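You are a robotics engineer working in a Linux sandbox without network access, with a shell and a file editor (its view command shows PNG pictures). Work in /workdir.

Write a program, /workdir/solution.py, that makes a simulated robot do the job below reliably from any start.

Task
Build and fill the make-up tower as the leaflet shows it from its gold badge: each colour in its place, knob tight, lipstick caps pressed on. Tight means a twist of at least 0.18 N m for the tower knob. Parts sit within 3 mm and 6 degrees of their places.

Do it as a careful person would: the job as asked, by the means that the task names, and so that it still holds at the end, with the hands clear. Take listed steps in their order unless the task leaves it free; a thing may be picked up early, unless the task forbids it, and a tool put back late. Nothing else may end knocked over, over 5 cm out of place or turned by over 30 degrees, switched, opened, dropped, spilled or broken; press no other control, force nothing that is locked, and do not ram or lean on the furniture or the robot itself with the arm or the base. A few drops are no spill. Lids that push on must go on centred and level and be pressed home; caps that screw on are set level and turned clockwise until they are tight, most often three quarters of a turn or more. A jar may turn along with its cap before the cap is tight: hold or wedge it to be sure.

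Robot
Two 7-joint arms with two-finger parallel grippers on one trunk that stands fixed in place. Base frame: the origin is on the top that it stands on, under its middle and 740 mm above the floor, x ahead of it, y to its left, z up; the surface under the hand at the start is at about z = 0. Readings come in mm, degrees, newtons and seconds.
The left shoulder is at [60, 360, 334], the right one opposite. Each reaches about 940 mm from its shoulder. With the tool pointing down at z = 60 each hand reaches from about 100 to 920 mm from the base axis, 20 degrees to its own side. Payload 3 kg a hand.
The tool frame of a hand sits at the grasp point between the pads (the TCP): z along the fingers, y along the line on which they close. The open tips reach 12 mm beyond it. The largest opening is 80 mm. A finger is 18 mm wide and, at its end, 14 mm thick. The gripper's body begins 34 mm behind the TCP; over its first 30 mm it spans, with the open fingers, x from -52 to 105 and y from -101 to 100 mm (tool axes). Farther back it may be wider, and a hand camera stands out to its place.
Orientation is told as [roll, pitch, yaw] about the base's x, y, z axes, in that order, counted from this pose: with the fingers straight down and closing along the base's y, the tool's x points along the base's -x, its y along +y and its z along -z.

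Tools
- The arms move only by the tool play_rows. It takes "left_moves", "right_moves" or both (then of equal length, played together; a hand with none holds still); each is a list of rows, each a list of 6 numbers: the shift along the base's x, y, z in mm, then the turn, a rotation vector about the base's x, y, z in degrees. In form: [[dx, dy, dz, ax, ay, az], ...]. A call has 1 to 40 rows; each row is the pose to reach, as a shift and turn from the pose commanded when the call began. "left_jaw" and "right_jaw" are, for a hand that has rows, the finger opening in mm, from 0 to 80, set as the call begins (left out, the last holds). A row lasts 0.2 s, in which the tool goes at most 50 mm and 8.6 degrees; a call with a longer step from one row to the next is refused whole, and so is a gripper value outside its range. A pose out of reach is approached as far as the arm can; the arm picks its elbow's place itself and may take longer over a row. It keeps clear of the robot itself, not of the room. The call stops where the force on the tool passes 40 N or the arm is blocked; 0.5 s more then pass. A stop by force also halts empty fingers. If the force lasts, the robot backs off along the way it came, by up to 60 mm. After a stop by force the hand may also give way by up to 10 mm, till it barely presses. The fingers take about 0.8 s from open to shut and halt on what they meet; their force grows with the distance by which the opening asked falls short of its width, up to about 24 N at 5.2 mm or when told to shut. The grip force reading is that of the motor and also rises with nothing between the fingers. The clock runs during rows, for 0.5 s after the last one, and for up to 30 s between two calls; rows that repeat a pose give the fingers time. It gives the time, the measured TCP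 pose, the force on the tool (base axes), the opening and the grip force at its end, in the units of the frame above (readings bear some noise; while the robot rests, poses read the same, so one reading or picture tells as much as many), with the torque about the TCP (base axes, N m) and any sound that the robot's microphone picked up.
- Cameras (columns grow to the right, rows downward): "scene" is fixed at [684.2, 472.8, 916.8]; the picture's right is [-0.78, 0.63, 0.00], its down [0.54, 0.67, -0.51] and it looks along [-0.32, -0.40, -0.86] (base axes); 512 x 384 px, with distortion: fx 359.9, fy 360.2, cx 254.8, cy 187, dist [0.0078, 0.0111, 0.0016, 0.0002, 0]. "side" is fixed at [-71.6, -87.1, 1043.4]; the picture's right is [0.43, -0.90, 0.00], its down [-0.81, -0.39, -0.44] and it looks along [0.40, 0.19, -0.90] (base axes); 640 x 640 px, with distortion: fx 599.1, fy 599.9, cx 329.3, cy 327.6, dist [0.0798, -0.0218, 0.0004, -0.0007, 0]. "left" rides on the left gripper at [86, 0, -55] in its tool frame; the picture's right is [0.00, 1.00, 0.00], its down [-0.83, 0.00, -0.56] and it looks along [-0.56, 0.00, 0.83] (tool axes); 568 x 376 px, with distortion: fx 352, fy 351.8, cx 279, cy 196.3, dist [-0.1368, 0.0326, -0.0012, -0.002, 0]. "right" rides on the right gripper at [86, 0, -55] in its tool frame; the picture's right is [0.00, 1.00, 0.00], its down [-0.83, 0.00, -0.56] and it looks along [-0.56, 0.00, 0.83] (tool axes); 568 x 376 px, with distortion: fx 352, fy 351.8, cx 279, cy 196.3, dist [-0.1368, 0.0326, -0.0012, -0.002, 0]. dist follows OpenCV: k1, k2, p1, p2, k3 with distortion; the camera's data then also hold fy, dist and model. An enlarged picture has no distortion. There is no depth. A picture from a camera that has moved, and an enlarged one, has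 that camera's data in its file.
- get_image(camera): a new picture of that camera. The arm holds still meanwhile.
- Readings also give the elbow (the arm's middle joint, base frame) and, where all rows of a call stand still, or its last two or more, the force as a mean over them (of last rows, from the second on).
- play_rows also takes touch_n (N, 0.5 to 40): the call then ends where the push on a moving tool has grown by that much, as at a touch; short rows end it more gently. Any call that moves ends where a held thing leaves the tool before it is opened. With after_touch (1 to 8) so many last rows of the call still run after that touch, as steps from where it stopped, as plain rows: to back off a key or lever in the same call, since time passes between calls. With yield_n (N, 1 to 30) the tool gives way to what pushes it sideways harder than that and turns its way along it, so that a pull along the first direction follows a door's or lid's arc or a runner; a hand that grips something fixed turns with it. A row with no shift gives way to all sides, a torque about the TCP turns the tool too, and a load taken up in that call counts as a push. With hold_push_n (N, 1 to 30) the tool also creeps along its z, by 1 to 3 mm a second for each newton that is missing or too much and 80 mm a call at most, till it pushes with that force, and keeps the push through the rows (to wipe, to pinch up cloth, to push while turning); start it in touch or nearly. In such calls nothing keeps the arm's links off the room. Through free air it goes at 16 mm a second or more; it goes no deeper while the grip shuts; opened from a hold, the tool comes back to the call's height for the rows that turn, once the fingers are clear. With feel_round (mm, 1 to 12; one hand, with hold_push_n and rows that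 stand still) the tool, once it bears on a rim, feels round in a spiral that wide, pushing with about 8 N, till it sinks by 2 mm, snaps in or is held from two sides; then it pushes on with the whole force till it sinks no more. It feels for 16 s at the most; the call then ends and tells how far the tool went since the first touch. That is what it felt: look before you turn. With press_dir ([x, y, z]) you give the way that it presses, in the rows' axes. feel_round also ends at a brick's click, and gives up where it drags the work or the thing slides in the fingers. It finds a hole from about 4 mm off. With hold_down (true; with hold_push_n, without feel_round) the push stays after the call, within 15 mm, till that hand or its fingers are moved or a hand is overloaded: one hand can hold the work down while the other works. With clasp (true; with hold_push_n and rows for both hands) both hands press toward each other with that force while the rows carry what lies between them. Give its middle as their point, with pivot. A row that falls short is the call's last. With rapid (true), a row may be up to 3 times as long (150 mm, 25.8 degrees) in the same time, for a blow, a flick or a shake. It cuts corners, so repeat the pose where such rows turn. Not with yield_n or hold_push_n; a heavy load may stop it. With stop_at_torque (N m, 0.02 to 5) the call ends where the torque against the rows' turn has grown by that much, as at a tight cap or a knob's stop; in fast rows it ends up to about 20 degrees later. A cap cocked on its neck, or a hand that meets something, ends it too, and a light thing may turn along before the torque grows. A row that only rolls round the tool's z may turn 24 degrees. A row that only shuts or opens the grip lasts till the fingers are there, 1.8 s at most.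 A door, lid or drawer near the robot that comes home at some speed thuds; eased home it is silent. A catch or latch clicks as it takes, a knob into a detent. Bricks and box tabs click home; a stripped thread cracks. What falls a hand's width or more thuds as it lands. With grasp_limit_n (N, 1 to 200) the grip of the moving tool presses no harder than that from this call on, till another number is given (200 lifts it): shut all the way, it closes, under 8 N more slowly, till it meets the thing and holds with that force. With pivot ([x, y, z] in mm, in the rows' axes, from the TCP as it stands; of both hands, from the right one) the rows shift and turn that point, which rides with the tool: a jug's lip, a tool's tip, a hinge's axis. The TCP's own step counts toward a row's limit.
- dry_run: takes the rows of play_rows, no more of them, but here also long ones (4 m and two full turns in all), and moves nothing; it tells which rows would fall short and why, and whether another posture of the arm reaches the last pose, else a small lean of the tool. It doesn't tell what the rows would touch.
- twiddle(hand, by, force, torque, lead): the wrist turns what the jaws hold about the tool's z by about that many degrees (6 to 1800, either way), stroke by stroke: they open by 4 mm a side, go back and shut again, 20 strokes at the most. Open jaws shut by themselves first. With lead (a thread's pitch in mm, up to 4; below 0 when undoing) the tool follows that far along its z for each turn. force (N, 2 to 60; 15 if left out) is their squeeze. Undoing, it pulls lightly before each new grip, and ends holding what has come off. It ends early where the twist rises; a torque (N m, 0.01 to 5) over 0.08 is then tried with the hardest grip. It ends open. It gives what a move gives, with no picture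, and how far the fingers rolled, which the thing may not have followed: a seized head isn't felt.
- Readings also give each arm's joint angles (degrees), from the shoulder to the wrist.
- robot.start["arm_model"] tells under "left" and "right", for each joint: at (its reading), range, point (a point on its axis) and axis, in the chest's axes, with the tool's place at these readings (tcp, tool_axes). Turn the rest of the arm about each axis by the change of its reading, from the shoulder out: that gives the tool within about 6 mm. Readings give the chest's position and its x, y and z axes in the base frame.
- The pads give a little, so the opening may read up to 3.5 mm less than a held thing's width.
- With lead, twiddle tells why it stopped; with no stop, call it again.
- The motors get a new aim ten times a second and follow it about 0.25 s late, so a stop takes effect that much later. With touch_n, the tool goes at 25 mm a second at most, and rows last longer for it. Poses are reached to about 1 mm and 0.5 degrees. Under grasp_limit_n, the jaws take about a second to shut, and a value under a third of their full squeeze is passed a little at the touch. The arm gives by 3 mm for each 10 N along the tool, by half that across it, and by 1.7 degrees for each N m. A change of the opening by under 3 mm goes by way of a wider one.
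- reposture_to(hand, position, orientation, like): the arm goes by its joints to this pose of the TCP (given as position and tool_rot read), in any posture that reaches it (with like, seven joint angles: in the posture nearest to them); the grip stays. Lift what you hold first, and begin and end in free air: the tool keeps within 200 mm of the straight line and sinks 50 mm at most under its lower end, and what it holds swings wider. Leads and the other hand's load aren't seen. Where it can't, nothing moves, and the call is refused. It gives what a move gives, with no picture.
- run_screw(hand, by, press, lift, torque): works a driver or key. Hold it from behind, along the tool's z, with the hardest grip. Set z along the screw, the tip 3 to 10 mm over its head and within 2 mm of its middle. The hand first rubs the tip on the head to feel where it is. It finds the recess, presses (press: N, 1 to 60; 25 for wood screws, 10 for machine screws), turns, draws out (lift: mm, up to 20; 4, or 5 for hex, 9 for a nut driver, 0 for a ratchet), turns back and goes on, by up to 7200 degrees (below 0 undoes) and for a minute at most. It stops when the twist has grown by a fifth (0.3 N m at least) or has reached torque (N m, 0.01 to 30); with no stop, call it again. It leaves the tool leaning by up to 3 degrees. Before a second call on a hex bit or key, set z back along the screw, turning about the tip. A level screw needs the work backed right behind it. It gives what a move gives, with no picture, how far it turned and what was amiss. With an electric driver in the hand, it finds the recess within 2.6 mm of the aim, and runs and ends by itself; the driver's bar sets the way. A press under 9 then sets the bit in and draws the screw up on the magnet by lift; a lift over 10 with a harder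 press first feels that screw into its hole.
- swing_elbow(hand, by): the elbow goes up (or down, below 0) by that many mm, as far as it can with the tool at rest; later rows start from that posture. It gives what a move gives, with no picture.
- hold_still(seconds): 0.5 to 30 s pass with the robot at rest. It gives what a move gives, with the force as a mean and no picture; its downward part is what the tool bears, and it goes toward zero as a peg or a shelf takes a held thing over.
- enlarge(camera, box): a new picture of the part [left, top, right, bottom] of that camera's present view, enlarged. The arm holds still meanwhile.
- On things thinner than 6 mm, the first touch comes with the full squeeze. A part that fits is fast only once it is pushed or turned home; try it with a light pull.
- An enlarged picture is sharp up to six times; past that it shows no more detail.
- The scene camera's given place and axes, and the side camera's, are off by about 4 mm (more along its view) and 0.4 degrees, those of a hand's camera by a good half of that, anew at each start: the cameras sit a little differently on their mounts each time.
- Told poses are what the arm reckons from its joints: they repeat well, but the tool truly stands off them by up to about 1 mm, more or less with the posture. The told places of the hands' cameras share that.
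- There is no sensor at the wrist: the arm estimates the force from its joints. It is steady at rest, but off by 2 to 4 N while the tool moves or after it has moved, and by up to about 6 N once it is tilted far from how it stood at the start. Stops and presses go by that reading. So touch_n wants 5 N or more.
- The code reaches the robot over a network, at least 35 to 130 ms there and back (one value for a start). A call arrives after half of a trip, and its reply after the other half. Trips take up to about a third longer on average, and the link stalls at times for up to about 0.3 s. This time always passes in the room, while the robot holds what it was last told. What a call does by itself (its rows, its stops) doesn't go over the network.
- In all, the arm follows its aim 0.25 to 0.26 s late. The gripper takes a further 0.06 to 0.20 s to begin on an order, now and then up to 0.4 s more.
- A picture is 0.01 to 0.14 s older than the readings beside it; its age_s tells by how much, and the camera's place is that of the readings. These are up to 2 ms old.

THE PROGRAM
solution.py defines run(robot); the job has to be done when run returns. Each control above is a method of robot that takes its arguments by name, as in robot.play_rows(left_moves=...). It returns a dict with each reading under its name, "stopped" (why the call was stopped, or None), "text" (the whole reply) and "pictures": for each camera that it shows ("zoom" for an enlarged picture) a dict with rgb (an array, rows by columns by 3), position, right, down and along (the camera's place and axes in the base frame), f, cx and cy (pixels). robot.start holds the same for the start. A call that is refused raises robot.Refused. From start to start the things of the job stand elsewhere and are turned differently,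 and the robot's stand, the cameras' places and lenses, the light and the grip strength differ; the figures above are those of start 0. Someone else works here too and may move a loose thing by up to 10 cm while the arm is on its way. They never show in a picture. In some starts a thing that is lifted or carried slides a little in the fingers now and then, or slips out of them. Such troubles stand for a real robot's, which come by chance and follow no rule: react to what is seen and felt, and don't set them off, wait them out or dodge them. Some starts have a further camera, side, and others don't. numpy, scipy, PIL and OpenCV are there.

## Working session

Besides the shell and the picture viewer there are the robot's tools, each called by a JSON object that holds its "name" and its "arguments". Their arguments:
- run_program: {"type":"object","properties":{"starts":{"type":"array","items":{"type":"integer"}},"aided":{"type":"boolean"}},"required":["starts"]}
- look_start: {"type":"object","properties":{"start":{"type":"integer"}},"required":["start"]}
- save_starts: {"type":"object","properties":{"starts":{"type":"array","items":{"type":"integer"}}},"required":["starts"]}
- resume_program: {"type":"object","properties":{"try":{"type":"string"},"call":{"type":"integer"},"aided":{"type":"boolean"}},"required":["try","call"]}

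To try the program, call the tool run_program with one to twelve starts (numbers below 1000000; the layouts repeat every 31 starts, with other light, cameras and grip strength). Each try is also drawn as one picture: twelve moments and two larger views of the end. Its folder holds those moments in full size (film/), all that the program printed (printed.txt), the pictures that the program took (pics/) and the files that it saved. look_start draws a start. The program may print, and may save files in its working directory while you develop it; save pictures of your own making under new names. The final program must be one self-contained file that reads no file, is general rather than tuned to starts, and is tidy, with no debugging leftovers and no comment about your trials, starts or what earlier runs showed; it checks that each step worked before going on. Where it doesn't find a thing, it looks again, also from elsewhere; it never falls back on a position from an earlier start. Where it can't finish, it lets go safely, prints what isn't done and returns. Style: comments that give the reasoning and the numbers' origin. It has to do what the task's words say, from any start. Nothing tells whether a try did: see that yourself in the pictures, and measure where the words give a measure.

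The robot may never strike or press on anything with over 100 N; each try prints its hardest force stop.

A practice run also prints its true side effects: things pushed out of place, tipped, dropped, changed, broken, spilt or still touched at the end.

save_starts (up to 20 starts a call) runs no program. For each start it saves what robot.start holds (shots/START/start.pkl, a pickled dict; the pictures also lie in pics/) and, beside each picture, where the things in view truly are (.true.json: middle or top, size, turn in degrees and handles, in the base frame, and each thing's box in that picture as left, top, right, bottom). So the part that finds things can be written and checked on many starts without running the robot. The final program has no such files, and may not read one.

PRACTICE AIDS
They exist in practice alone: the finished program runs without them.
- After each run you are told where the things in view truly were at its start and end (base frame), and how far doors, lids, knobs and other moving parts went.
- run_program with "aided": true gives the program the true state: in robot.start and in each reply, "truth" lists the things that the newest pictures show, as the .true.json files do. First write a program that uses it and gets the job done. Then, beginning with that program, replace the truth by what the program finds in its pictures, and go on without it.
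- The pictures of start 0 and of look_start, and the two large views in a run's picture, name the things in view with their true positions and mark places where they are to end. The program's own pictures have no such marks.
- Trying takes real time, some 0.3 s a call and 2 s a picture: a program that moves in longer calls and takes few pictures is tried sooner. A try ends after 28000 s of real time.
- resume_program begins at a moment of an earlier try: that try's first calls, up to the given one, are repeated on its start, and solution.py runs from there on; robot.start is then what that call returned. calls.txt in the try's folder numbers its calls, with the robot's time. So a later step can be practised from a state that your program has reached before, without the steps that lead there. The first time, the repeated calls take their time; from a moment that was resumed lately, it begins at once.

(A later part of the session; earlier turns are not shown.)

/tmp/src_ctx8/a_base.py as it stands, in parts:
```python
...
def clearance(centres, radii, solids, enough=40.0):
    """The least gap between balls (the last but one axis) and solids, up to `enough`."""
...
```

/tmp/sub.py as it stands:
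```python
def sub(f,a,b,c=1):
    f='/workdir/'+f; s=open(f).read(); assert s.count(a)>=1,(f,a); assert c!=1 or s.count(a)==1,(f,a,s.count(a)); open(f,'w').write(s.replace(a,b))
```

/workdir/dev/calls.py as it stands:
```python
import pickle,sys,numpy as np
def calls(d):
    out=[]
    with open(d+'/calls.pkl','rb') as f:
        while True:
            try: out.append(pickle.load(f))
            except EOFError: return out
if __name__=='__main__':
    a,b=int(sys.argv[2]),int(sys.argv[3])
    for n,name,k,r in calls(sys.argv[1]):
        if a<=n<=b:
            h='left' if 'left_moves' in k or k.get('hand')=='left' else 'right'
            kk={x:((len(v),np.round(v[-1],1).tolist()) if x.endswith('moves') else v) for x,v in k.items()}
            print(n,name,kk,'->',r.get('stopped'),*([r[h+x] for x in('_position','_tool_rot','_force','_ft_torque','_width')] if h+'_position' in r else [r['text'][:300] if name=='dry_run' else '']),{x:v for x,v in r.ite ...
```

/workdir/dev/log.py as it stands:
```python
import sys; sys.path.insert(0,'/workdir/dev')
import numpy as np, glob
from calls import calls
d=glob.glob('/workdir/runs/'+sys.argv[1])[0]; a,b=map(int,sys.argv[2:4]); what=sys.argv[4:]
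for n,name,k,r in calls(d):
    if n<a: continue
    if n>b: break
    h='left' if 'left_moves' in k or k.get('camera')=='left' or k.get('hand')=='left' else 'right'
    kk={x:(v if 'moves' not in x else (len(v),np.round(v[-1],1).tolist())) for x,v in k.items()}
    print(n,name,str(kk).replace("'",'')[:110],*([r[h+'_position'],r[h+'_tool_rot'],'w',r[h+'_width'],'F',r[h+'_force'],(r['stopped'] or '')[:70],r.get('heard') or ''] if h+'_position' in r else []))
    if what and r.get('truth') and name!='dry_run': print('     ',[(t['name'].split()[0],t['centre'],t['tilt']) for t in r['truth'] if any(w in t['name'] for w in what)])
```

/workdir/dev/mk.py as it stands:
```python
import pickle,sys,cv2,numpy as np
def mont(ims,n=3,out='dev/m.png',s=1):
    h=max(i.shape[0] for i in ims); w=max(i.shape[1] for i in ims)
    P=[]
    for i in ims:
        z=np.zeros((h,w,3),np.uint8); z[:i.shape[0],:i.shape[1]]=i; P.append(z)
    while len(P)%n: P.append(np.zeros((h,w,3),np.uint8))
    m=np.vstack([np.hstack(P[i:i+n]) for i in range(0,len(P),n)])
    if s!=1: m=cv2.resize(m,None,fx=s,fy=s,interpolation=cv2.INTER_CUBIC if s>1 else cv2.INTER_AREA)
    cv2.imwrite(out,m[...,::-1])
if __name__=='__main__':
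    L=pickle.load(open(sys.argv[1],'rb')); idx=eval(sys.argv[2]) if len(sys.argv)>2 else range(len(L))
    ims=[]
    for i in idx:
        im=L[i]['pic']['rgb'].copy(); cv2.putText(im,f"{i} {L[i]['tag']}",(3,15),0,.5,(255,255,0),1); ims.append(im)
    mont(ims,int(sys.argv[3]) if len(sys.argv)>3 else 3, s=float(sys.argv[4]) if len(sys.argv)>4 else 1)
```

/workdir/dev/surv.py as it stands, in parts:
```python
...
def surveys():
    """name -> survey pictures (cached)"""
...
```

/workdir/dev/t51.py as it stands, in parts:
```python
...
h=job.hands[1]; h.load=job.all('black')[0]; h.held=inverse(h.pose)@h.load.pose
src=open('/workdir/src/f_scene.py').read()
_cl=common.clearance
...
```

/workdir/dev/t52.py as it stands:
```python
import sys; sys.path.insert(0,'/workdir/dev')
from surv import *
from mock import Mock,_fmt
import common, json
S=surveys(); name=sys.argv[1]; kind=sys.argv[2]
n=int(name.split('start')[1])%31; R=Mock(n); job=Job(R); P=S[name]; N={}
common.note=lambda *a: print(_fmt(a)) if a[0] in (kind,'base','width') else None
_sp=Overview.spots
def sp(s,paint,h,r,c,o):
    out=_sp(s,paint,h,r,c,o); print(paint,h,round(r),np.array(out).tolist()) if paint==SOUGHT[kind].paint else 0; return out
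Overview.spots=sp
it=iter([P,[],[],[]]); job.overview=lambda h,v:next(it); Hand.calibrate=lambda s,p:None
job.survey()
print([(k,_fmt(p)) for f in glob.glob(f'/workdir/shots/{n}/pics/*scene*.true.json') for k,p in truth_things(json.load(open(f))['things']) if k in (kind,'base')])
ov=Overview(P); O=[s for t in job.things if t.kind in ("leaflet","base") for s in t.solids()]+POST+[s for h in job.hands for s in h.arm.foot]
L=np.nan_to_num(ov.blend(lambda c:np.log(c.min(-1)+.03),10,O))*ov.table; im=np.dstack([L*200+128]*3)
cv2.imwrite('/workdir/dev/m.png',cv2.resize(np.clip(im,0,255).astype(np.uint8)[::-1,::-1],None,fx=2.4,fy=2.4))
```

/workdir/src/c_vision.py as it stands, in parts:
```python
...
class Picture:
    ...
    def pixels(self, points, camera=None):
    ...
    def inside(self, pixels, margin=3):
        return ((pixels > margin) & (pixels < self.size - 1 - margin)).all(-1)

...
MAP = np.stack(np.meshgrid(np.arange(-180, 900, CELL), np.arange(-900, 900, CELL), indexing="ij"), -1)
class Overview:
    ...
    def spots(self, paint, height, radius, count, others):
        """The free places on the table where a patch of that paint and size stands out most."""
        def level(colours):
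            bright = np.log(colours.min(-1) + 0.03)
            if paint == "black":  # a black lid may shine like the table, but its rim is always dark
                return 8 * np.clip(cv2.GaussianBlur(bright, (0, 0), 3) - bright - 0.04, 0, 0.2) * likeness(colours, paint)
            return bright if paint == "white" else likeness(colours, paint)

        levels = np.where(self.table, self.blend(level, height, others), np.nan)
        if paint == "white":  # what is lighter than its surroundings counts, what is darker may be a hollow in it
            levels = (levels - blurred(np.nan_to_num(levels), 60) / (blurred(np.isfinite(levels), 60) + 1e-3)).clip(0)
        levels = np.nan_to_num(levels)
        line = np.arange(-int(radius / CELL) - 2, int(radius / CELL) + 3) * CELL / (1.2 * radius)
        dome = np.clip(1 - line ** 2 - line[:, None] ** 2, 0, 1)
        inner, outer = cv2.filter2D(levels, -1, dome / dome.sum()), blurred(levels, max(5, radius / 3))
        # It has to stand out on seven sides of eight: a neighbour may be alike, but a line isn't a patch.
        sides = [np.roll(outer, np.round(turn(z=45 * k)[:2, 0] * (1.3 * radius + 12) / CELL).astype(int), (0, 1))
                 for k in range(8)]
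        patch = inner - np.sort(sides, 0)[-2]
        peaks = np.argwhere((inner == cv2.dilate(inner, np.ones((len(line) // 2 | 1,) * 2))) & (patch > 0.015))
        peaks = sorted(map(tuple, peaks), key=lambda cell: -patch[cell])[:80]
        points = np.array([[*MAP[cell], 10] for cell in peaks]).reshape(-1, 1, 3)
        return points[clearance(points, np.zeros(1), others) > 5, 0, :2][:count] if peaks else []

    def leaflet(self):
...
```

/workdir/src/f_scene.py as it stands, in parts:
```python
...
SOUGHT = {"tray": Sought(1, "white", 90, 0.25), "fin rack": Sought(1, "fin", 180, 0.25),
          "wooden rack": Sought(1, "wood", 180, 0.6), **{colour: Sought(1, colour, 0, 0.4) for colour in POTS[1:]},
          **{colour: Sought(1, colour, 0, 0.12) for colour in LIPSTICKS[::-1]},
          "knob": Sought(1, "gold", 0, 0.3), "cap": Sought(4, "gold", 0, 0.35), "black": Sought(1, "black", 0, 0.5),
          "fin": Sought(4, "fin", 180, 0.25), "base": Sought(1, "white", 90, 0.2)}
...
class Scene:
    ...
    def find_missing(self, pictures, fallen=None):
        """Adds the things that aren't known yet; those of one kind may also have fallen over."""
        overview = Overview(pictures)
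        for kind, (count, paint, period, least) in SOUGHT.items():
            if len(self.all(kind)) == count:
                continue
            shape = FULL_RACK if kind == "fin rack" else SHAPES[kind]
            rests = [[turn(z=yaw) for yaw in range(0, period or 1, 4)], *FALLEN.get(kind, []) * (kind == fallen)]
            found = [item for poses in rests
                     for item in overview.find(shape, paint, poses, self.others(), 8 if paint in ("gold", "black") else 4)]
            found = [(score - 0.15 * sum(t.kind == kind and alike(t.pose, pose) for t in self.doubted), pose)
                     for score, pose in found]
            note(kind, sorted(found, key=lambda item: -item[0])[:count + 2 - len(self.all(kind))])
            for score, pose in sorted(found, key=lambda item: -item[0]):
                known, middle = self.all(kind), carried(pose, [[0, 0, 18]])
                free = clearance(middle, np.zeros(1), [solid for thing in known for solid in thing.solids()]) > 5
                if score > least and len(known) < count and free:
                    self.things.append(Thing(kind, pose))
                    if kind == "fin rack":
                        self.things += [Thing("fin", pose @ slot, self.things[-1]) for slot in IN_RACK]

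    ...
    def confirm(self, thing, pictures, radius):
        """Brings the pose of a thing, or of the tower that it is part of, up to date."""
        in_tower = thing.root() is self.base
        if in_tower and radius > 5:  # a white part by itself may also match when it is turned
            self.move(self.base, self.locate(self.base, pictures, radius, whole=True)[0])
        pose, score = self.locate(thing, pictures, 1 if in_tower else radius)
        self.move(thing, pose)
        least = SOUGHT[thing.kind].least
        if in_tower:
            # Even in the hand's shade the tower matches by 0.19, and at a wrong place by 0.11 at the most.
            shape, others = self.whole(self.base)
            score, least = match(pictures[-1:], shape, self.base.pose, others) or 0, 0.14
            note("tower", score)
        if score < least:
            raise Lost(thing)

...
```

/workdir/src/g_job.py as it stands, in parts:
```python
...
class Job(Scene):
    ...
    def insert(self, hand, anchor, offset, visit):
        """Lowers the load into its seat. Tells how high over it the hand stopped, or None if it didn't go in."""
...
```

```bash
cd /workdir && grep -n -B12 -A12 "tray isn" runs/030_start40/notes.txt | cut -c1-220 | head -70; echo; sed -n 28,98p runs/030_start44/notes.txt | cut -c1-220
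```

```text
149-243 tower 0.41
150-245 locate base [0.04 -0.11 -0.33 0.00 0.00 0.04] 0.36
151-245 tower 0.35
152-246 down True [-0.35 0.05 -0.41 -0.00 -0.00 -0.03] [0.40 2.20 0.30] None
153-249 locate base [-0.29 0.18 -0.13 0.00 0.00 -0.19] 0.38
154-249 locate base [0.02 0.03 -0.21 0.00 0.00 0.04] 0.37
155-249 tower 0.38
156-249 sits blue [0.60 -0.25 -1.10 0.00 0.00 0.00] 0.67
157-249 DONE 8
158-249 plan directly tray left <156.2 -138.1 0.0|81.5> 0.00 1.52 3.6 41.8 [0.00 0.00 1.00]
159-254 locate tray [1.08 1.39 -0.01 0.00 0.00 -0.08] 0.66
160-256 locate tray [0.00 -0.01 -0.04 0.00 0.00 0.00] -0.02
161:256 TROUBLE Lost("the tray isn't where it was")
162-269 tray [[0.09 <-40.3 162.8 0.0|12.9>] [0.00 <183.4 -576.6 0.0|63.1>] [-0.00 <-14.3 62.1 0.0|33.6>]]
163-301 tray [[0.68 <93.9 -176.0 0.0|81.2>] [0.02 <-25.6 210.7 0.0|60.6>]]
164-301 plan directly tray right <93.9 -176.0 0.0|81.2> 45.0 2.28 2.19 41.8 [0.11 0.70 0.71]
165-305 locate tray [1.01 0.59 0.15 0.00 0.00 0.04] 0.61
166-307 locate tray [-0.03 0.09 0.06 0.00 0.00 -0.04] 0.62
167-309 grasp None 27.4 [-0.04 0.25 0.33 0.02 0.14 0.08] [-1.10 1.20 -0.10]
168-313 locate base [-0.04 0.11 0.23 0.00 0.00 -0.07] 0.54
169-313 locate base [-0.13 0.01 0.05 0.00 0.00 0.08] 0.56
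170-313 tower 0.54
171-315 locate base [0.12 -0.09 -0.08 0.00 0.00 -0.14] 0.55
172-315 tower 0.54
173-316 down True [0.04 0.29 -0.17 0.02 0.01 0.06] [0.30 0.90 1.80] None

53 tower 0.45
53 plan directly fin left <229.0 -15.7 4.0|91.3> 0.00 3.5 0.91 11 [0.00 0.00 1.00]
57 locate fin [0.94 -0.15 0.13 0.00 0.00 0.27] 0.89
59 locate fin [-0.01 0.01 0.12 0.00 0.00 -0.03] 0.90
61 grasp None 2.40 [0.20 0.30 0.20 -0.30 -0.11 -0.13] [-0.20 0.40 0.10]
65 locate base [0.01 0.77 0.02 0.00 0.00 0.20] 0.33
65 locate base [0.03 -0.01 0.00 -0.00 0.00 -0.04] 0.32
65 tower 0.32
67 locate base [0.08 -0.21 -0.07 0.00 -0.00 -0.00] 0.35
67 tower 0.35
68 down True [-0.55 -0.22 0.34 0.03 -0.05 -0.05] [-0.30 -1.10 0.20] None
71 locate base [-0.16 -0.13 0.01 -0.00 0.00 0.22] 0.39
71 locate base [0.03 -0.02 -0.02 0.00 0.00 0.01] 0.39
71 tower 0.39
71 sits fin [-0.64 0.65 0.80 0.00 -0.00 -0.23] 0.90
71 DONE 1
71 plan directly fin left <195.0 -16.4 4.0|91.3> 0.00 4.1 1.33 11 [0.00 0.00 1.00]
75 locate fin [1.22 -0.05 0.23 0.00 0.00 0.19] 0.89
77 locate fin [-0.12 -0.20 -0.03 0.00 0.00 -0.06] 0.89
79 grasp None 2.40 [-0.19 0.38 0.00 0.00 0.00 -0.13] [0.60 -0.60 -0.50]
83 locate base [-0.20 -0.52 -0.39 -0.00 -0.00 -0.38] 0.64
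83 locate base [-0.01 0.00 -0.39 -0.00 -0.00 0.01] 0.64
83 tower 0.63
85 locate base [-0.17 0.02 -0.53 0.00 0.00 0.00] 0.65
85 tower 0.62
86 down True [-0.44 -0.87 0.21 -0.04 -0.08 0.00] [-0.70 -1.30 1.40] None
89 locate base [0.12 -0.14 -0.46 -0.00 0.00 -0.07] 0.61
89 locate base [-0.01 0.00 -0.46 0.00 -0.00 -0.01] 0.61
89 tower 0.59
89 sits fin [-0.39 -0.47 0.51 -0.00 -0.00 -0.11] 0.61
89 DONE 2
89 plan directly fin right <161.0 -17.2 4.0|91.3> 45.0 15.1 3.4 11 [0.02 -0.71 0.71]
94 locate fin [0.94 -0.13 0.18 0.00 0.00 0.22] 0.91
96 locate fin [-0.14 0.09 -0.22 0.00 0.00 -0.01] 0.95
98 grasp None 2.40 [-0.05 0.50 -0.07 0.10 0.07 -0.04] [1.30 -1.70 1.30]
103 locate base [0.47 0.33 -0.25 -0.00 0.00 0.34] 0.32
103 locate base [0.00 0.00 -0.25 0.00 0.00 0.03] 0.32
103 tower 0.32
105 locate base [-0.05 -0.08 -0.21 0.00 0.00 0.01] 0.31
105 tower 0.31
106 down True [0.62 -0.27 0.17 -0.18 0.23 -0.05] [0.60 2.10 0.30] None
109 locate base [0.43 0.28 -0.29 0.00 -0.00 -0.05] 0.32
109 locate base [0.00 -0.00 -0.28 0.00 0.00 -0.01] 0.32
109 tower 0.31
109 sits fin [-0.05 0.33 2.74 0.00 0.00 0.04] 0.71
109 DONE 3
109 plan by_a_spot fin left <127.0 -18.0 4.0|91.3> 30.0 1.05 1.10 80 [0.00 0.00 1.00]
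113 locate fin [1.35 0.17 0.46 0.00 0.00 0.08] 0.91
115 locate fin [-0.22 0.00 0.41 0.00 0.00 -0.07] 0.91
117 grasp None 67.4 [-0.18 0.05 0.47 0.09 0.00 0.14] [-1.40 0.70 1.30]
118 ASIDE
122 aside [0.00 0.01 6.4 -0.01 0.20 -0.24]
125 plan directly fin left <380.0 100.0 0.0|180.0> 0.00 0.85 1.93 17 [0.00 0.00 1.00]
129 locate fin [1.95 -0.95 0.85 0.00 0.00 0.24] 0.66
131 locate fin [-1.57 0.99 2.62 0.00 0.00 -0.36] 0.76
133 grasp None 2.40 [0.02 0.06 -0.70 0.10 0.20 0.12] [-0.10 -0.50 0.30]
137 locate base [-0.54 -0.01 -0.29 0.00 0.00 -0.22] 0.38
137 locate base [0.00 0.01 -0.29 0.00 0.00 0.01] 0.38
137 tower 0.37
139 locate base [0.10 -0.20 -0.40 -0.00 0.00 -0.03] 0.38
139 tower 0.38
140 down False [-0.22 0.36 -2.73 0.14 -0.06 -0.02] [-1.00 -0.80 0.00] None
143 locate base [-0.19 0.23 -0.49 -0.00 -0.00 -0.09] 0.44
143 locate base [0.00 -0.01 -0.49 -0.00 0.00 -0.00] 0.43
143 tower 0.43
143 sits fin [0.33 0.75 0.47 0.00 -0.00 -0.01] 0.88
143 TROUBLE Lost("the fin isn't where it was")
152 again base [0.13 0.41 0.00 -0.00 0.00 0.01] 0.55
158 badge <243.9 -165.7 -0.1|-37.8> [1.00 0.00 0.00 0.30] 0.62
158 still there fin 0.55
158 DONE 4
```

```bash
cd /workdir && export OMP_NUM_THREADS=1 && cat > dev/t53.py <<'E'
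import sys; sys.path.insert(0,'/workdir/dev')
from surv import *
S=surveys(); P=S[sys.argv[1]]; p=np.array([float(sys.argv[2]),float(sys.argv[3]),20]); ims=[]
for q in P:
    c=q.pixels(p)
    if q.inside(c):
        im=cv2.getRectSubPix(np.clip(q.colours*120,0,255).astype(np.uint8),(90,90),tuple(c)); ims.append(cv2.resize(im,None,fx=3,fy=3))
mont(ims,4)
E
python3 dev/t53.py 029_start50 353 241
```

```text
(no output)
```

View /workdir/dev/m.png

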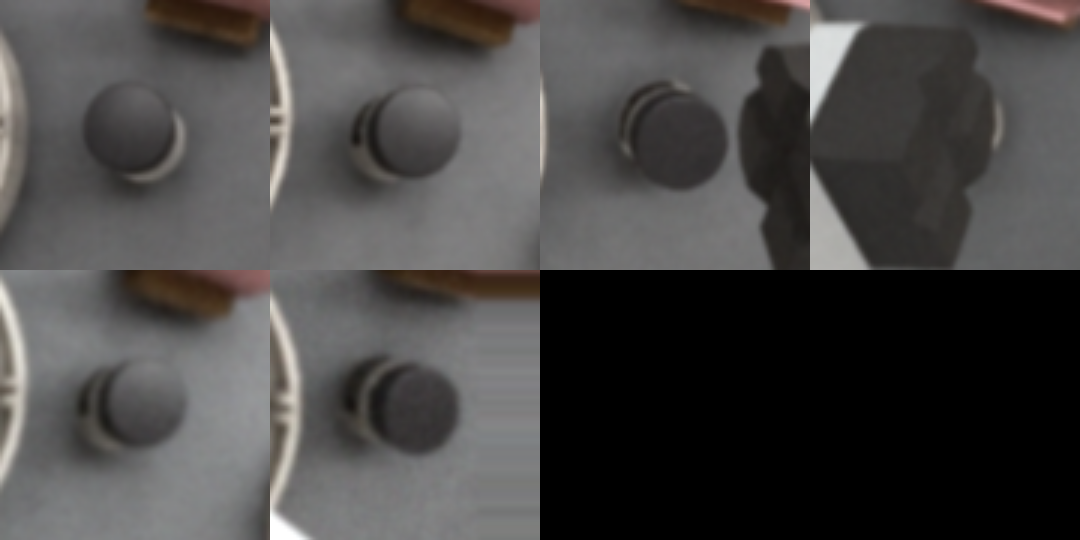

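```bash
cd /workdir && export OMP_NUM_THREADS=1 && python3 - <<'E'
import sys; sys.path.insert(0,'/tmp')
from sub import sub
sub('src/c_vision.py',"""others) > 5, 0, :2][:count] if peaks else []""","""others) > min(radius, 20) - 4, 0, :2][:count] if peaks else []""")
sub('src/f_scene.py',"""        least = SOUGHT[thing.kind].least
        if in_tower:""","""        least = SOUGHT[thing.kind].least * (1 if radius > 5 else 0.6)  # a second look needn't tell look-alikes apart
        if in_tower:""")
sub('src/f_scene.py',"""8 if paint in ("gold", "black") else 4)]""","""10 if paint in ("gold", "black") else 4)]""")
E
python3 dev/t52.py 029_start50 black;  (python3 dev/t47.py 0 2 > /tmp/a.txt 2>&1 & python3 dev/t47.py 1 2 > /tmp/b.txt 2>&1; wait); cat /tmp/a.txt /tmp/b.txt | cut -c1-60
```

```text
[width -1 544.0 0.60 784.0 0.12]
[width 1 744.0 1.01 808.0 0.39]
[base <588.0 136.0 0.0|-5.0> [[0.53 <349.4 99.4 0.0|1.6>] [0.06 <365.9 385.0 0.0|0.1>] [0.04 <38.4 -629.4 0.0|0.0>]]]
black 30 20 [[-8.0, -552.0], [532.0, -540.0], [352.0, 220.0], [-56.0, -216.0], [-52.0, -160.0], [-96.0, -76.0], [636.0, -96.0], [-96.0, 76.0], [728.0, -112.0], [680.0, -104.0]]
[black [[0.74 <353.1 241.1 0.0|0.8>] [0.20 <551.7 -555.8 0.0|-0.0>] [0.18 <-5.6 -533.8 0.0|-0.0>]]]
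[('base', '<350.0 100.0 0.0|-180.0>'), ('black', '<353.0 241.0 0.0|-42.0>')]
025_start0 MISS   {} [[596.0 0.34 788.0 0.10] [760.0 2.07 81
025_start4 MISS   {} [[644.0 0.24 788.0 0.09] [720.0 1.54 80
029_start41 MISS   {} [[696.0 0.15 788.0 0.08] [696.0 1.59 8
030_start33 MISS   {} [[644.0 0.26 784.0 0.08] [716.0 1.58 8
030_start37 MISS   {} [[644.0 0.31 788.0 0.09] [744.0 1.57 8
030_start40 MISS   {} [[-888.0 0.10 792.0 0.00] [448.0 1.58 
030_start44 MISS   {} [[-888.0 0.10 784.0 0.00] [596.0 1.58 
030_start46 MISS   {} [[496.0 0.78 784.0 0.12] [792.0 1.07 8
030_start54 MISS   {} [[444.0 0.57 792.0 0.17] [-892.0 0.06 
025_start1 MISS   {} [[644.0 0.30 788.0 0.11] [720.0 1.61 80
025_start5 MISS   {} [[644.0 0.36 788.0 0.09] [716.0 1.90 80
029_start50 MISS   {} [[544.0 0.60 784.0 0.12] [744.0 1.01 8
030_start34 MISS   {} [[444.0 0.50 784.0 0.17] [780.0 0.20 8
030_start38 MISS   {} [[-888.0 0.06 792.0 0.00] [548.0 1.44 
030_start42 MISS   {} [[644.0 0.29 792.0 0.09] [720.0 1.70 8
030_start45 MISS   {} [[644.0 0.17 784.0 0.09] [716.0 1.60 8
030_start48 MISS   {} [[-888.0 0.12 788.0 0.00] [644.0 1.62 
030_start55 MISS   {} [[548.0 0.66 788.0 0.11] [744.0 1.13 8
```

```bash
cd /workdir && export OMP_NUM_THREADS=1 && python3 - <<'E'
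import sys; sys.path.insert(0,'/tmp')
from sub import sub
sub('src/c_vision.py',"""        peaks = np.argwhere((inner == cv2.dilate(inner, np.ones((len(line) // 2 | 1,) * 2))) & (patch > 0.015))
        peaks = sorted(map(tuple, peaks), key=lambda cell: -patch[cell])[:80]
        points = np.array([[*MAP[cell], 10] for cell in peaks]).reshape(-1, 1, 3)
        return points[clearance(points, np.zeros(1), others) > min(radius, 20) - 4, 0, :2][:count] if peaks else []
""","""        peaks = (inner == cv2.dilate(inner, np.ones((len(line) // 2 | 1,) * 2))) & (patch > 0.015)
        if not peaks.any():
            return []
        # A patch that hugs something else is more likely its shadow.
        room = clearance(np.c_[MAP[peaks], np.full(peaks.sum(), 10)][:, None], np.zeros(1), others, min(radius, 25))
        order = np.argsort(-patch[peaks] * room ** 2)
        return MAP[peaks][order[room[order] > 5][:count]]
""")
E
python3 dev/t52.py 029_start50 black;  (python3 dev/t47.py 0 2 > /tmp/a.txt 2>&1 & python3 dev/t47.py 1 2 > /tmp/b.txt 2>&1; wait); cat /tmp/a.txt /tmp/b.txt | cut -c1-60
```

```text
[width -1 544.0 0.60 784.0 0.12]
[width 1 744.0 1.01 808.0 0.39]
[base <588.0 136.0 0.0|-5.0> [[0.53 <349.4 99.4 0.0|1.6>] [0.06 <365.9 385.0 0.0|0.1>] [0.04 <38.4 -629.4 0.0|0.0>]]]
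black 30 20 [[-8.0, -552.0], [532.0, -540.0], [88.0, 276.0], [88.0, -444.0], [352.0, 220.0], [88.0, -276.0], [164.0, 432.0], [84.0, 444.0], [-56.0, -216.0], [-52.0, -160.0]]
[black [[0.74 <353.1 241.1 0.0|0.8>] [0.32 <113.2 434.9 0.0|0.3>] [0.20 <551.7 -555.8 0.0|-0.0>]]]
[('base', '<350.0 100.0 0.0|-180.0>'), ('black', '<353.0 241.0 0.0|-42.0>')]
025_start0 MISS   {} [[596.0 0.34 788.0 0.10] [760.0 2.07 81
025_start4 MISS   {} [[644.0 0.24 788.0 0.09] [720.0 1.54 80
029_start41 MISS   {} [[696.0 0.15 788.0 0.08] [696.0 1.59 8
030_start33 MISS   {} [[644.0 0.26 784.0 0.08] [716.0 1.58 8
030_start37 MISS   {} [[644.0 0.31 788.0 0.09] [744.0 1.57 8
030_start40 MISS   {} [[-888.0 0.10 792.0 0.00] [448.0 1.58 
030_start44 MISS   {} [[-888.0 0.10 784.0 0.00] [596.0 1.58 
030_start46 MISS   {} [[496.0 0.78 784.0 0.12] [792.0 1.07 8
030_start54 MISS   {} [[444.0 0.57 792.0 0.17] [-892.0 0.06 
025_start1 MISS   {} [[644.0 0.30 788.0 0.11] [720.0 1.61 80
025_start5 MISS   {} [[644.0 0.36 788.0 0.09] [716.0 1.90 80
029_start50 MISS   {} [[544.0 0.60 784.0 0.12] [744.0 1.01 8
030_start34 MISS   {} [[444.0 0.50 784.0 0.17] [780.0 0.20 8
030_start38 MISS   {} [[-888.0 0.06 792.0 0.00] [548.0 1.44 
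030_start42 MISS   {} [[644.0 0.29 792.0 0.09] [720.0 1.70 8
030_start45 MISS   {} [[644.0 0.17 784.0 0.09] [716.0 1.60 8
030_start48 MISS   {} [[-888.0 0.12 788.0 0.00] [644.0 1.62 
030_start55 MISS   {} [[548.0 0.66 788.0 0.11] [744.0 1.13 8
```

```bash
cd /workdir && export OMP_NUM_THREADS=1 && python3 dev/log.py 030_start37 424 436 purple cap | cut -c1-330; grep -n -A22 "^4[12][0-9] plan directly cap" runs/030_start37/notes.txt | cut -c1-200 | head -40; ls runs/030_start37/state_04*
```

```text
424 play_rows {right_moves: (5, [0.0, 0.0, 80.0, 0.0, 0.0, 0.0])} [568.6, 87.7, 106.5] [0.1, 0.0, 0.6] w 19.8 F [0.9, -0.9, -4.0]  
      [('purple', [306.0, 13.0, 108.0], 0), ('gold', [567.0, 88.0, 97.0], 0), ('gold', [499.0, -19.0, 19.0], 0)]
425 dry_run {right_moves: (6, [-263.1, -73.7, 30.0, -0.0, 0.0, -3.1])}
426 play_rows {right_moves: (15, [-263.1, -73.7, 110.0, -0.0, 0.0, -3.1])} [305.4, 13.5, 215.9] [-0.1, 0.1, -2.6] w 19.8 F [1.3, 1.1, -0.2]  
      [('purple', [306.0, 13.0, 108.0], 0), ('gold', [304.0, 14.0, 206.0], 0), ('gold', [499.0, -19.0, 19.0], 0)]
427 get_image {camera: right}
      [('purple', [306.0, 13.0, 108.0], 0), ('gold', [304.0, 14.0, 206.0], 0), ('gold', [499.0, -19.0, 19.0], 0)]
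428 play_rows {right_moves: (1, [0.6, -1.0, -27.9, 0.0, -0.0, -0.2])} [305.9, 12.7, 188.5] [-0.1, 0.0, -2.6] w 19.8 F [1.0, -1.9, -0.9]  
      [('purple', [306.0, 13.0, 108.0], 0), ('gold', [305.0, 13.0, 179.0], 0), ('gold', [499.0, -19.0, 19.0], 0)]
429 get_image {camera: right}
      [('purple', [306.0, 13.0, 108.0], 0), ('gold', [305.0, 13.0, 178.0], 0), ('gold', [499.0, -19.0, 19.0], 0)]
430 play_rows {right_moves: (19, [-0.2, 0.1, -54.5, 0.0, -0.0, -0.0]), touch_n: 7.0} [306.1, 13.7, 138.4] [-0.1, 0.0, -2.6] w 19.8 F [-0.8, -0.4, 0.1] stopped in row 19 (right hand): the force on the tool changed by as mu snap
      [('purple', [305.0, 14.0, 108.0], 0), ('gold', [305.0, 14.0, 129.0], 0), ('gold', [499.0, -19.0, 19.0], 0)]
431 play_rows {right_moves: (1, [0.0, 0.0, 0.0, 0.0, 0.0, 0.0]), right_jaw: 24.6} [306.0, 13.2, 138.3] [-0.1, 0.0, -2.6] w 24.8 F [-0.1, -0.2, -2.1]  
      [('purple', [305.0, 13.0, 108.0], 2), ('gold', [305.0, 12.0, 129.0], 2), ('gold', [499.0, -19.0, 19.0], 0)]
432 play_rows {right_moves: (6, [0.0, 0.0, 80.0, 0.0, 0.0, 0.0])} [305.5, 12.5, 217.9] [-0.1, 0.0, -2.6] w 24.8 F [1.1, -0.8, -4.0]  
      [('purple', [305.0, 10.0, 187.0], 1), ('gold', [304.0, 10.0, 208.0], 1), ('gold', [499.0, -19.0, 19.0], 0)]
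433 get_image {camera: right}
      [('purple', [305.0, 10.0, 187.0], 1), ('gold', [305.0, 10.0, 208.0], 1), ('gold', [499.0, -19.0, 19.0], 0)]
434 play_rows {right_moves: (1, [-0.2, 0.1, -33.2, 0.0, 0.0, 0.0]), right_jaw: 0.0} [305.1, 12.8, 184.9] [-0.1, 0.0, -2.6] w 19.8 F [0.7, -1.3, -0.2]  
      [('purple', [304.0, 13.0, 154.0], 1), ('gold', [304.0, 13.0, 175.0], 1), ('gold', [499.0, -19.0, 19.0], 0)]
435 play_rows {right_moves: (11, [0.1, 0.1, -32.0, 0.0, -0.0, 0.0]), touch_n: 11.0} [305.9, 13.3, 152.9] [-0.1, 0.0, -2.6] w 19.8 F [0.4, 0.9, -0.5]  
      [('purple', [305.0, 13.0, 122.0], 1), ('gold', [305.0, 13.0, 143.0], 1), ('gold', [499.0, -19.0, 19.0], 0)]
436 play_rows {right_moves: (4, [-0.0, -0.0, 51.0, 0.0, -0.0, 0.0])} [305.8, 13.7, 204.1] [-0.1, 0.0, -2.6] w 19.8 F [0.7, -0.3, -4.0]  
      [('purple', [305.0, 13.0, 173.0], 1), ('gold', [305.0, 14.0, 194.0], 1), ('gold', [499.0, -19.0, 19.0], 0)]
282:414 plan directly cap right <567.1 86.8 0.0|0.6> 0.00 0.83 2.09 34.6 [0.00 0.00 1.00]
283-419 locate cap [1.00 0.80 -0.47 0.00 0.00 0.03] 0.70
284-421 locate cap [0.21 0.07 -1.12 0.00 0.00 0.05] 0.73
285-423 grasp None 19.8 [0.02 -0.11 0.00 0.10 -0.10 -0.08] [1.30 0.10 -1.50]
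286-427 locate base [0.70 -1.02 -0.27 -0.00 -0.00 0.21] 0.46
287-427 locate tray [-0.03 0.16 -0.46 -0.00 0.00 -0.47] 0.37
288-427 tower 0.44
289-429 locate tray [-0.17 0.03 -0.76 0.00 0.00 0.00] 0.34
290-429 tower 0.36
291-430 down True [0.36 0.75 1.84 -0.12 0.02 0.14] [-0.80 -0.40 0.10] snap
292-433 locate base [-0.03 -0.00 -0.37 0.00 0.00 0.78] 0.48
293-433 locate tray [-0.00 0.19 -0.61 0.00 -0.00 -0.67] 0.44
294-433 tower 0.47
295-433 sits cap [1.76 -1.39 -0.50 0.00 -0.00 0.00] 0.01
296-435 pressed cap -6.1 None
297-436 TROUBLE Lost("the cap isn't where it was")
298-447 again base [-0.31 0.31 0.00 -0.00 -0.00 1.11] 0.46
299-454 badge <265.3 15.5 0.1|-91.2> [0.72 0.00 0.30 0.00] 0.47
300-454 still there cap 0.00
301-465 cap [[0.81 <291.8 -118.2 10.3|9.1 s90.0>] [0.43 <427.3 -130.8 10.3|14.5 s90.0>] [0.38 <287.2 -148.5 0.0|0.0>]]
302-470 locate cap [0.51 -0.09 -0.45 -0.00 0.00 -0.48] 0.78
303-470 mouth <292.3 -118.3 10.3|8.6 s90.0> True 0.07
304-470 plan directly cap right <498.9 -20.3 0.0|0.9> 0.00 0.84 2.09 34.6 [0.00 0.00 1.00]
runs/030_start37/state_0414_install_cap.pkl
runs/030_start37/state_0436_lost20.pkl
runs/030_start37/state_0493_lost18.pkl
```

```bash
cd /workdir && grep -n "stroke\|turned\|twist\|torques" runs/030_start33/notes.txt | cut -c1-170 | head -70; cat dev/see.py
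```

```text
201:300 stroke left 60 -210
207:309 turned 90.0 None 3.2 0.80 15.3 0.18 None
208:315 torques [0.03 0.03 0.05 0.05]
209:318 turned 6.0 None 2.45 2.37 20.5 0.10 None
210:319 turned 12.0 None 2.45 2.08 20.9 0.01 None
211:320 turned 18.0 None 2.45 1.90 17.7 0.06 None
212:321 turned 24.0 None 2.45 1.62 19.0 0.08 None
213:322 turned 30.0 None 2.45 1.53 20.4 0.12 None
214:323 turned 36.0 None 2.45 1.35 11.9 0.11 None
215:324 turned 42.0 None 2.45 1.37 13.7 0.09 None
216:324 twist 0.04 True
217:330 torques [0.13 0.14 0.13 0.12]
218:333 turned 6.0 None 3.3 3.2 21.4 0.14 None
219:334 turned 12.0 None 3.3 2.68 24.1 0.13 None
220:335 turned 18.0 None 3.3 2.40 17.5 0.14 None
221:336 turned 24.0 None 3.3 2.22 19.1 0.15 None
222:337 turned 30.0 None 3.3 1.93 20.4 0.20 None
223:338 turned 36.0 None 3.3 1.75 11.8 0.14 None
224:339 turned 42.0 None 3.3 1.77 12.9 0.03 None
225:339 twist 0.00 True
226:345 torques [0.01 0.01 0.00 0.00]
227:348 turned 6.0 None 3.3 3.3 22.4 0.02 None
228:349 turned 12.0 None 3.3 2.58 18.5 0.03 None
229:350 turned 18.0 None 3.3 2.40 18.9 0.13 None
230:351 turned 24.0 None 3.3 2.22 20.2 0.02 None
231:352 turned 30.0 None 3.3 2.03 22.7 0.04 None
232:353 turned 36.0 None 3.3 1.85 14.3 0.04 None
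233:354 turned 42.0 None 3.3 1.77 12.8 0.10 None
234:354 twist 0.06 True
235:360 torques [0.00 0.02 0.02 0.01]
236:363 turned 6.0 None 3.1 3.1 17.9 0.02 None
237:364 turned 12.0 None 3.1 2.98 20.1 0.07 None
238:365 turned 18.0 None 3.1 2.40 20.7 0.08 None
239:366 turned 24.0 None 3.1 2.22 17.9 0.12 None
240:367 turned 30.0 None 3.1 2.03 19.0 0.08 None
241:368 turned 36.0 None 3.1 1.85 9.7 0.07 None
242:369 turned 42.0 None 3.1 1.77 11.5 0.16 None
243:369 twist 0.08 True
244:375 torques [-0.06 -0.04 -0.04 -0.04]
245:378 turned 6.0 None 3.7 3.5 23.8 0.03 None
246:379 turned 12.0 None 3.7 2.58 14.2 -0.05 None
247:380 turned 18.0 None 3.7 2.50 18.5 0.06 None
248:381 turned 24.0 None 3.7 2.22 19.7 0.10 None
249:382 turned 30.0 None 3.7 1.83 11.6 -0.01 None
250:383 turned 36.0 None 3.7 1.75 12.4 0.09 None
251:384 turned 42.0 None 3.7 1.77 11.5 0.02 None
252:384 twist 0.08 True
253:390 torques [-0.03 -0.04 -0.03 -0.01]
254:393 turned 6.0 None 3.2 3.1 21.8 0.01 None
255:394 turned 12.0 None 3.2 2.78 22.8 0.07 None
256:395 turned 18.0 None 3.2 2.50 18.7 0.06 None
257:396 turned 24.0 None 3.2 2.42 19.2 0.03 None
258:397 turned 30.0 None 3.2 2.23 22.1 0.07 None
259:398 turned 36.0 None 3.2 2.05 20.3 0.17 None
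260:399 turned 42.0 None 3.2 1.77 12.4 0.07 None
261:399 twist 0.11 True
262:405 torques [0.08 0.07 0.08 0.08]
263:408 turned 6.0 None 3.4 3.3 24.1 0.02 None
264:409 turned 12.0 None 3.4 2.68 23.0 0.07 None
265:410 turned 18.0 None 3.4 2.60 17.2 0.06 None
266:411 turned 24.0 None 3.4 2.42 17.7 0.11 None
267:412 turned 30.0 None 3.4 1.93 21.5 0.11 None
268:413 turned 36.0 None 3.4 1.65 21.8 0.20 None
269:414 turned 42.0 None 3.4 1.67 12.7 0.13 None
270:414 twist 0.04 True
271:420 torques [0.01 0.01 -0.01 0.00]
272:423 turned 6.0 None 3.7 3.7 18.8 0.11 None
273:424 turned 12.0 None 3.7 3.6 21.1 -0.01 None
274:425 turned 18.0 None 3.7 3.4 21.8 0.14 None
275:426 turned 24.0 None 3.7 2.92 22.4 0.14 None
# python3 dev/see.py run '[49,51]' cols scale [crop x0,y0,x1,y1]
import sys; sys.path.insert(0,'/workdir/dev')
from calls import calls
from mk import *
import glob
d=glob.glob(f'/workdir/runs/{sys.argv[1]}*')[0]; want=list(eval(sys.argv[2])); s=float(sys.argv[4]) if len(sys.argv)>4 else 1
C={n:r for n,name,k,r in calls(d)}; ims=[]
for n in want:
    for p in C[n]['pictures'].values():
        im=(255*(p['rgb']/255.)**.8).astype(np.uint8)
        if len(sys.argv)>5: x0,y0,x1,y1=eval(sys.argv[5]); im=im[y0:y1,x0:x1]
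        im=cv2.resize(im,None,fx=s,fy=s,interpolation=cv2.INTER_CUBIC if s>1 else cv2.INTER_AREA); cv2.putText(im,str(n),(3,15),0,.5,(255,255,0),1); ims.append(im)
mont(ims,int(sys.argv[3]) if len(sys.argv)>3 else 3)
```

```bash
cd /workdir && for s in 44 54 34 40 42 45 46 48 37; do echo == $s; grep "stroke\|turned\|twist" runs/030_start$s/notes.txt | cut -d' ' -f2- | sed 's/turned //; s/None//g' | cut -c1-70 | (head -5; echo ...; tail -11) | tr '\n' '|'; echo; done; grep "turned\|twist" runs/030_start48/notes.txt | tail -14; python3 dev/log.py 030_start33 304 332 | cut -c1-260
```

```text
== 44
stroke left 360 90|90.0  3.5 3.5 8.0 0.04 |180.0 the torque grew by the amount  3.5 0.00 0.50 0.28 |6.0  3.7 3.7 10.9 -0.02 |12.0  3.7 3.7 10.5 0.12 |...|
== 54
stroke left 75 -195|90.0  3.1 3.1 13.4 0.02 |180.0  3.1 2.95 13.0 0.05 |270.0  3.1 2.90 12.5 0.10 |90.0  3.3 3.3 11.2 0.02 |...|
== 34
stroke left 90 -180|90.0  3.4 3.5 11.9 -0.06 |180.0  3.4 3.3 13.3 -0.05 |270.0  3.4 3.4 10.4 0.00 |90.0  3.2 3.2 13.6 -0.04 |...|
== 40
stroke left 45 -225|90.0 the torque grew by the amount  2.90 0.00 1.50 0.08 |6.0  3.1 3.1 6.6 -0.08 |12.0  3.1 3.0 6.5 0.01 |18.0  3.1 3.0 6.9 -0.19 |...|
== 42
stroke left 45 -225|90.0  2.80 2.75 10.4 -0.05 |180.0  2.80 2.80 11.4 -0.04 |270.0  2.80 2.75 8.1 -0.02 |90.0  3.3 3.3 12.1 0.09 |...|
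== 45
stroke left 60 -210|90.0  3.6 3.5 11.3 0.13 |180.0  3.6 3.8 11.0 0.14 |270.0  3.6 3.7 12.8 0.08 |90.0  3.4 3.4 8.6 0.07 |...|
== 46
stroke left 60 -210|90.0  3.6 3.4 15.3 -0.05 |180.0  3.6 3.5 16.1 -0.09 |270.0  3.6 3.5 13.7 -0.04 |90.0  3.3 3.1 11.1 -0.02 |...|
== 48
stroke left 60 -210|90.0  3.4 2.82 9.4 0.09 |180.0  3.4 2.87 7.7 0.14 |270.0  3.4 2.82 10.2 0.02 |90.0  3.3 3.4 9.0 0.00 |...|
== 37
stroke left 45 -225|90.0  2.75 2.80 15.0 0.05 |180.0  2.75 2.65 16.2 0.13 |270.0  2.75 2.60 10.9 -0.08 |90.0  3.3 3.3 17.7 0.08 |...|
343 turned 180.0 None 3.8 3.4 9.0 0.02 None
344 turned 270.0 None 3.8 3.6 9.6 0.02 None
350 turned 90.0 None 3.4 3.5 7.1 0.10 None
351 turned 180.0 None 3.4 3.6 8.2 0.03 None
352 turned 270.0 None 3.4 3.3 9.4 0.15 None
358 turned 90.0 the torque grew by the amount  3.9 0.00 -0.10 0.04 None
367 turned 6.0 None 3.3 2.98 8.3 0.49 None
368 turned 12.0 None 3.3 2.70 7.8 0.34 None
369 turned 18.0 None 3.3 2.52 5.9 0.46 None
370 turned 24.0 None 3.3 2.23 3.4 0.45 None
371 turned 30.0 None 3.3 2.05 5.6 0.28 None
372 turned 36.0 None 3.3 2.07 4.5 0.48 None
373 turned 42.0 None 3.3 1.78 6.8 0.45 None
373 twist 0.44 True
304 play_rows {left_moves: (1, [0.2, 0.6, -30.1, -0.1, 0.0, -0.1]), left_jaw: 38.0} [273.0, 38.1, 140.0] [-0.2, 0.2, 60.0] w 37.4 F [0.7, -1.1, 1.4]  
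305 get_image {camera: left}
306 play_rows {left_moves: (6, [-0.1, 0.2, -30.0, 0.1, 0.0, -0.0]), touch_n: 8.0} [272.6, 38.3, 110.9] [-0.1, 0.1, 60.0] w 37.4 F [2.3, -2.5, 0.4]  
307 play_rows {left_moves: (1, [0.0, 0.0, 0.0, 0.0, 0.0, 0.0]), left_jaw: 0.0} [272.2, 38.5, 110.7] [-0.1, 0.2, 60.0] w 25.5 F [-0.7, -0.9, 0.2]  
308 play_rows {left_moves: (1, [0.2, 0.1, -3.7, 0.1, 0.0, -0.0])} [272.4, 38.3, 109.8] [0.0, 0.2, 60.0] w 25.5 F [-10.0, 5.2, 21.0]  
309 play_rows {left_moves: (9, [0.0, 0.0, -0.2, 0.0, 0.0, -90.0]), stop_at_torque: 0.25} [272.5, 39.7, 107.1] [0.1, 0.0, -30.0] w 25.2 F [-8.9, 8.6, 15.3]  
310 play_rows {left_moves: (1, [0.0, 0.0, 3.8, 0.0, 0.0, 0.0]), left_jaw: 38.0} [273.4, 38.9, 110.0] [0.1, 0.0, -30.0] w 38.1 F [-0.1, -0.5, -0.3]  
311 play_rows {left_moves: (6, [-0.2, -0.0, 0.0, -0.0, -0.0, 90.0])} [272.8, 38.2, 110.4] [0.0, -0.2, 60.1] w 38.1 F [1.1, -0.6, 0.5]  
312 hold_still {seconds: 0.5} [360.7, -409.9, 560.3] [0.0, -0.1, -0.1] w 43.0 F [1.4, -0.6, -0.7]  
313 hold_still {seconds: 0.5} [360.7, -409.9, 560.3] [0.0, -0.1, -0.1] w 43.0 F [1.3, -0.5, -0.5]  
314 hold_still {seconds: 0.5} [360.7, -409.9, 560.3] [0.0, -0.1, -0.1] w 43.0 F [1.4, -0.4, -0.6]  
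315 hold_still {seconds: 0.5} [360.8, -409.9, 560.3] [0.0, -0.1, -0.1] w 43.0 F [1.3, -0.4, -0.6]  
316 play_rows {left_moves: (1, [0.0, 0.0, 0.0, 0.0, 0.0, 0.0]), left_jaw: 0.0} [272.9, 38.6, 110.3] [0.1, -0.3, 59.8] w 25.5 F [2.0, -0.1, 0.4]  
317 play_rows {left_moves: (1, [-0.1, 0.3, -3.7, -0.2, 0.1, 0.1])} [272.8, 38.3, 109.0] [-0.1, -0.1, 59.8] w 25.5 F [-4.8, 7.4, 21.4]  
318 play_rows {left_moves: (4, [0.0, 0.0, -0.0, 0.0, 0.0, -6.0])} [272.7, 38.3, 108.9] [0.0, -0.1, 54.3] w 25.5 F [-3.7, 3.8, 20.5]  
319 play_rows {left_moves: (4, [0.0, 0.0, -0.0, 0.0, 0.0, -6.0])} [272.7, 38.4, 108.6] [0.3, -0.1, 48.2] w 25.5 F [-7.7, 5.7, 20.9]  
320 play_rows {left_moves: (4, [0.0, 0.0, -0.0, 0.0, 0.0, -6.0])} [272.7, 38.4, 108.4] [0.2, -0.1, 42.3] w 25.5 F [-4.0, 6.5, 17.7]  
321 play_rows {left_moves: (4, [0.0, 0.0, -0.0, 0.0, 0.0, -6.0])} [272.7, 38.4, 108.1] [-0.1, -0.1, 36.0] w 25.5 F [-8.8, 3.8, 19.0]  
322 play_rows {left_moves: (4, [0.0, 0.0, -0.0, 0.0, 0.0, -6.0])} [272.4, 38.4, 108.0] [0.3, -0.2, 30.1] w 25.5 F [-6.5, 8.1, 20.4]  
323 play_rows {left_moves: (4, [0.0, 0.0, -0.0, 0.0, 0.0, -6.0])} [272.4, 38.5, 107.8] [0.1, -0.2, 24.0] w 25.2 F [-2.7, 2.5, 11.9]  
324 play_rows {left_moves: (4, [0.0, 0.0, -0.0, 0.0, 0.0, -6.0])} [272.4, 38.5, 107.8] [0.1, -0.1, 18.3] w 25.2 F [-4.4, 4.4, 13.7]  
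325 play_rows {left_moves: (1, [0.0, 0.0, 3.6, 0.0, 0.0, 0.0]), left_jaw: 38.0} [272.9, 38.8, 109.9] [0.1, -0.1, 18.3] w 38.1 F [0.4, -1.6, 0.1]  
326 play_rows {left_moves: (3, [-0.0, -0.0, 0.0, -0.0, 0.0, 41.9])} [272.5, 38.4, 110.0] [0.0, -0.1, 60.5] w 38.1 F [0.4, -1.1, -0.7]  
327 hold_still {seconds: 0.5} [360.8, -409.9, 560.3] [0.0, -0.1, -0.1] w 43.0 F [2.2, 0.4, -0.5]  
328 hold_still {seconds: 0.5} [360.8, -409.9, 560.3] [0.0, -0.1, -0.1] w 43.0 F [2.4, 0.4, -0.6]  
329 hold_still {seconds: 0.5} [360.8, -409.9, 560.3] [0.0, -0.1, -0.1] w 43.0 F [2.2, 0.4, -0.6]  
330 hold_still {seconds: 0.5} [360.8, -409.8, 560.3] [0.0, -0.1, -0.1] w 43.0 F [2.0, 0.4, -0.7]  
331 play_rows {left_moves: (1, [0.0, 0.0, 0.0, 0.0, 0.0, 0.0]), left_jaw: 0.0} [272.6, 38.4, 110.0] [-0.1, -0.1, 60.0] w 25.5 F [1.2, -1.7, -0.1]  
332 play_rows {left_moves: (1, [0.2, 0.2, -3.4, -0.0, 0.0, -0.0])} [272.8, 38.3, 109.9] [0.1, -0.2, 60.0] w 25.5 F [-8.5, 4.4, 18.9]  
```

```bash
cd /workdir && for d in runs/02[59]_start* runs/030_start*; do [ -f $d/notes.txt ] && echo $(basename $d) $(grep " twist" $d/notes.txt | cut -d' ' -f3- | tr '\n' ';'); done | cut -c1-250; grep -h -B9 " twist 0.2[0-4]" runs/030_start*/notes.txt | cut -c1-100
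```

```text
025_start0 0.27 True;
025_start1 0.22 False;0.29 True;
025_start4 0.02 False;-0.15 False;0.26 True;
025_start5 0.41 True;
029_start37 0.10 False;0.29 True;
029_start38
029_start41 0.15 False;0.27 True;
029_start44
029_start50 0.33 True;
029_start54 0.32 True;
030_start33 0.04 True;0.00 True;0.06 True;0.08 True;0.08 True;0.11 True;0.04 True;0.10 True;-0.09 True;0.07 True;0.04 False;-0.01 False;0.00 False;0.11 True;-0.03 True;0.04 True;0.00 True;0.01 True;0.02 True;0.07 True;0.03 True;-0.04 True;-0.07 True;
030_start34 0.31 True;
030_start37 0.30 True;
030_start38
030_start40 -0.12 False;-0.10 False;-0.05 False;0.07 False;0.35 True;
030_start42 0.26 True;
030_start44 0.02 False;-0.04 False;0.39 True;
030_start45 0.01 False;0.30 True;
030_start46 0.23 True;
030_start48 0.44 True;
030_start54 0.20 True;
030_start55 0.33 True;
765 twist 0.16 True
771 torques [0.14 0.13 0.12 0.12]
774 turned 6.0 None 3.4 2.27 10.8 0.40 None
775 turned 12.0 None 3.4 1.68 13.2 0.30 None
776 turned 18.0 None 3.4 1.40 4.8 0.33 None
777 turned 24.0 None 3.4 0.72 8.5 0.36 None
778 turned 30.0 None 3.4 0.63 2.90 0.44 None
779 turned 36.0 None 3.4 0.55 1.40 0.33 None
780 turned 42.0 None 3.4 0.57 1.00 0.35 None
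780 twist 0.22 True
--
487 turned 90.0 the torque grew by the amount  3.4 0.00 1.60 -0.18 None
493 torques [-0.15 -0.14 -0.11 -0.03]
496 turned 6.0 None 3.3 2.48 9.7 0.01 None
497 turned 12.0 None 3.3 2.10 6.9 0.05 None
498 turned 18.0 None 3.3 1.72 5.8 0.24 None
499 turned 24.0 None 3.3 1.43 2.30 0.08 None
500 turned 30.0 None 3.3 1.25 3.0 0.01 None
501 turned 36.0 None 3.3 1.17 3.5 0.12 None
502 turned 42.0 None 3.3 1.08 2.80 0.21 None
502 twist 0.23 True
--
350 turned 90.0 the torque grew by the amount  3.6 0.00 1.10 -0.11 None
356 torques [-0.01 0.00 0.00 -0.01]
359 turned 6.0 None 3.4 2.97 11.6 0.34 None
360 turned 12.0 None 3.4 2.58 12.2 0.21 None
361 turned 18.0 None 3.4 2.30 8.4 0.12 None
362 turned 24.0 None 3.4 2.02 8.6 0.22 None
363 turned 30.0 None 3.4 1.73 7.9 0.19 None
364 turned 36.0 None 3.4 1.65 4.1 0.14 None
365 turned 42.0 None 3.4 1.57 3.9 0.29 None
365 twist 0.20 True
```

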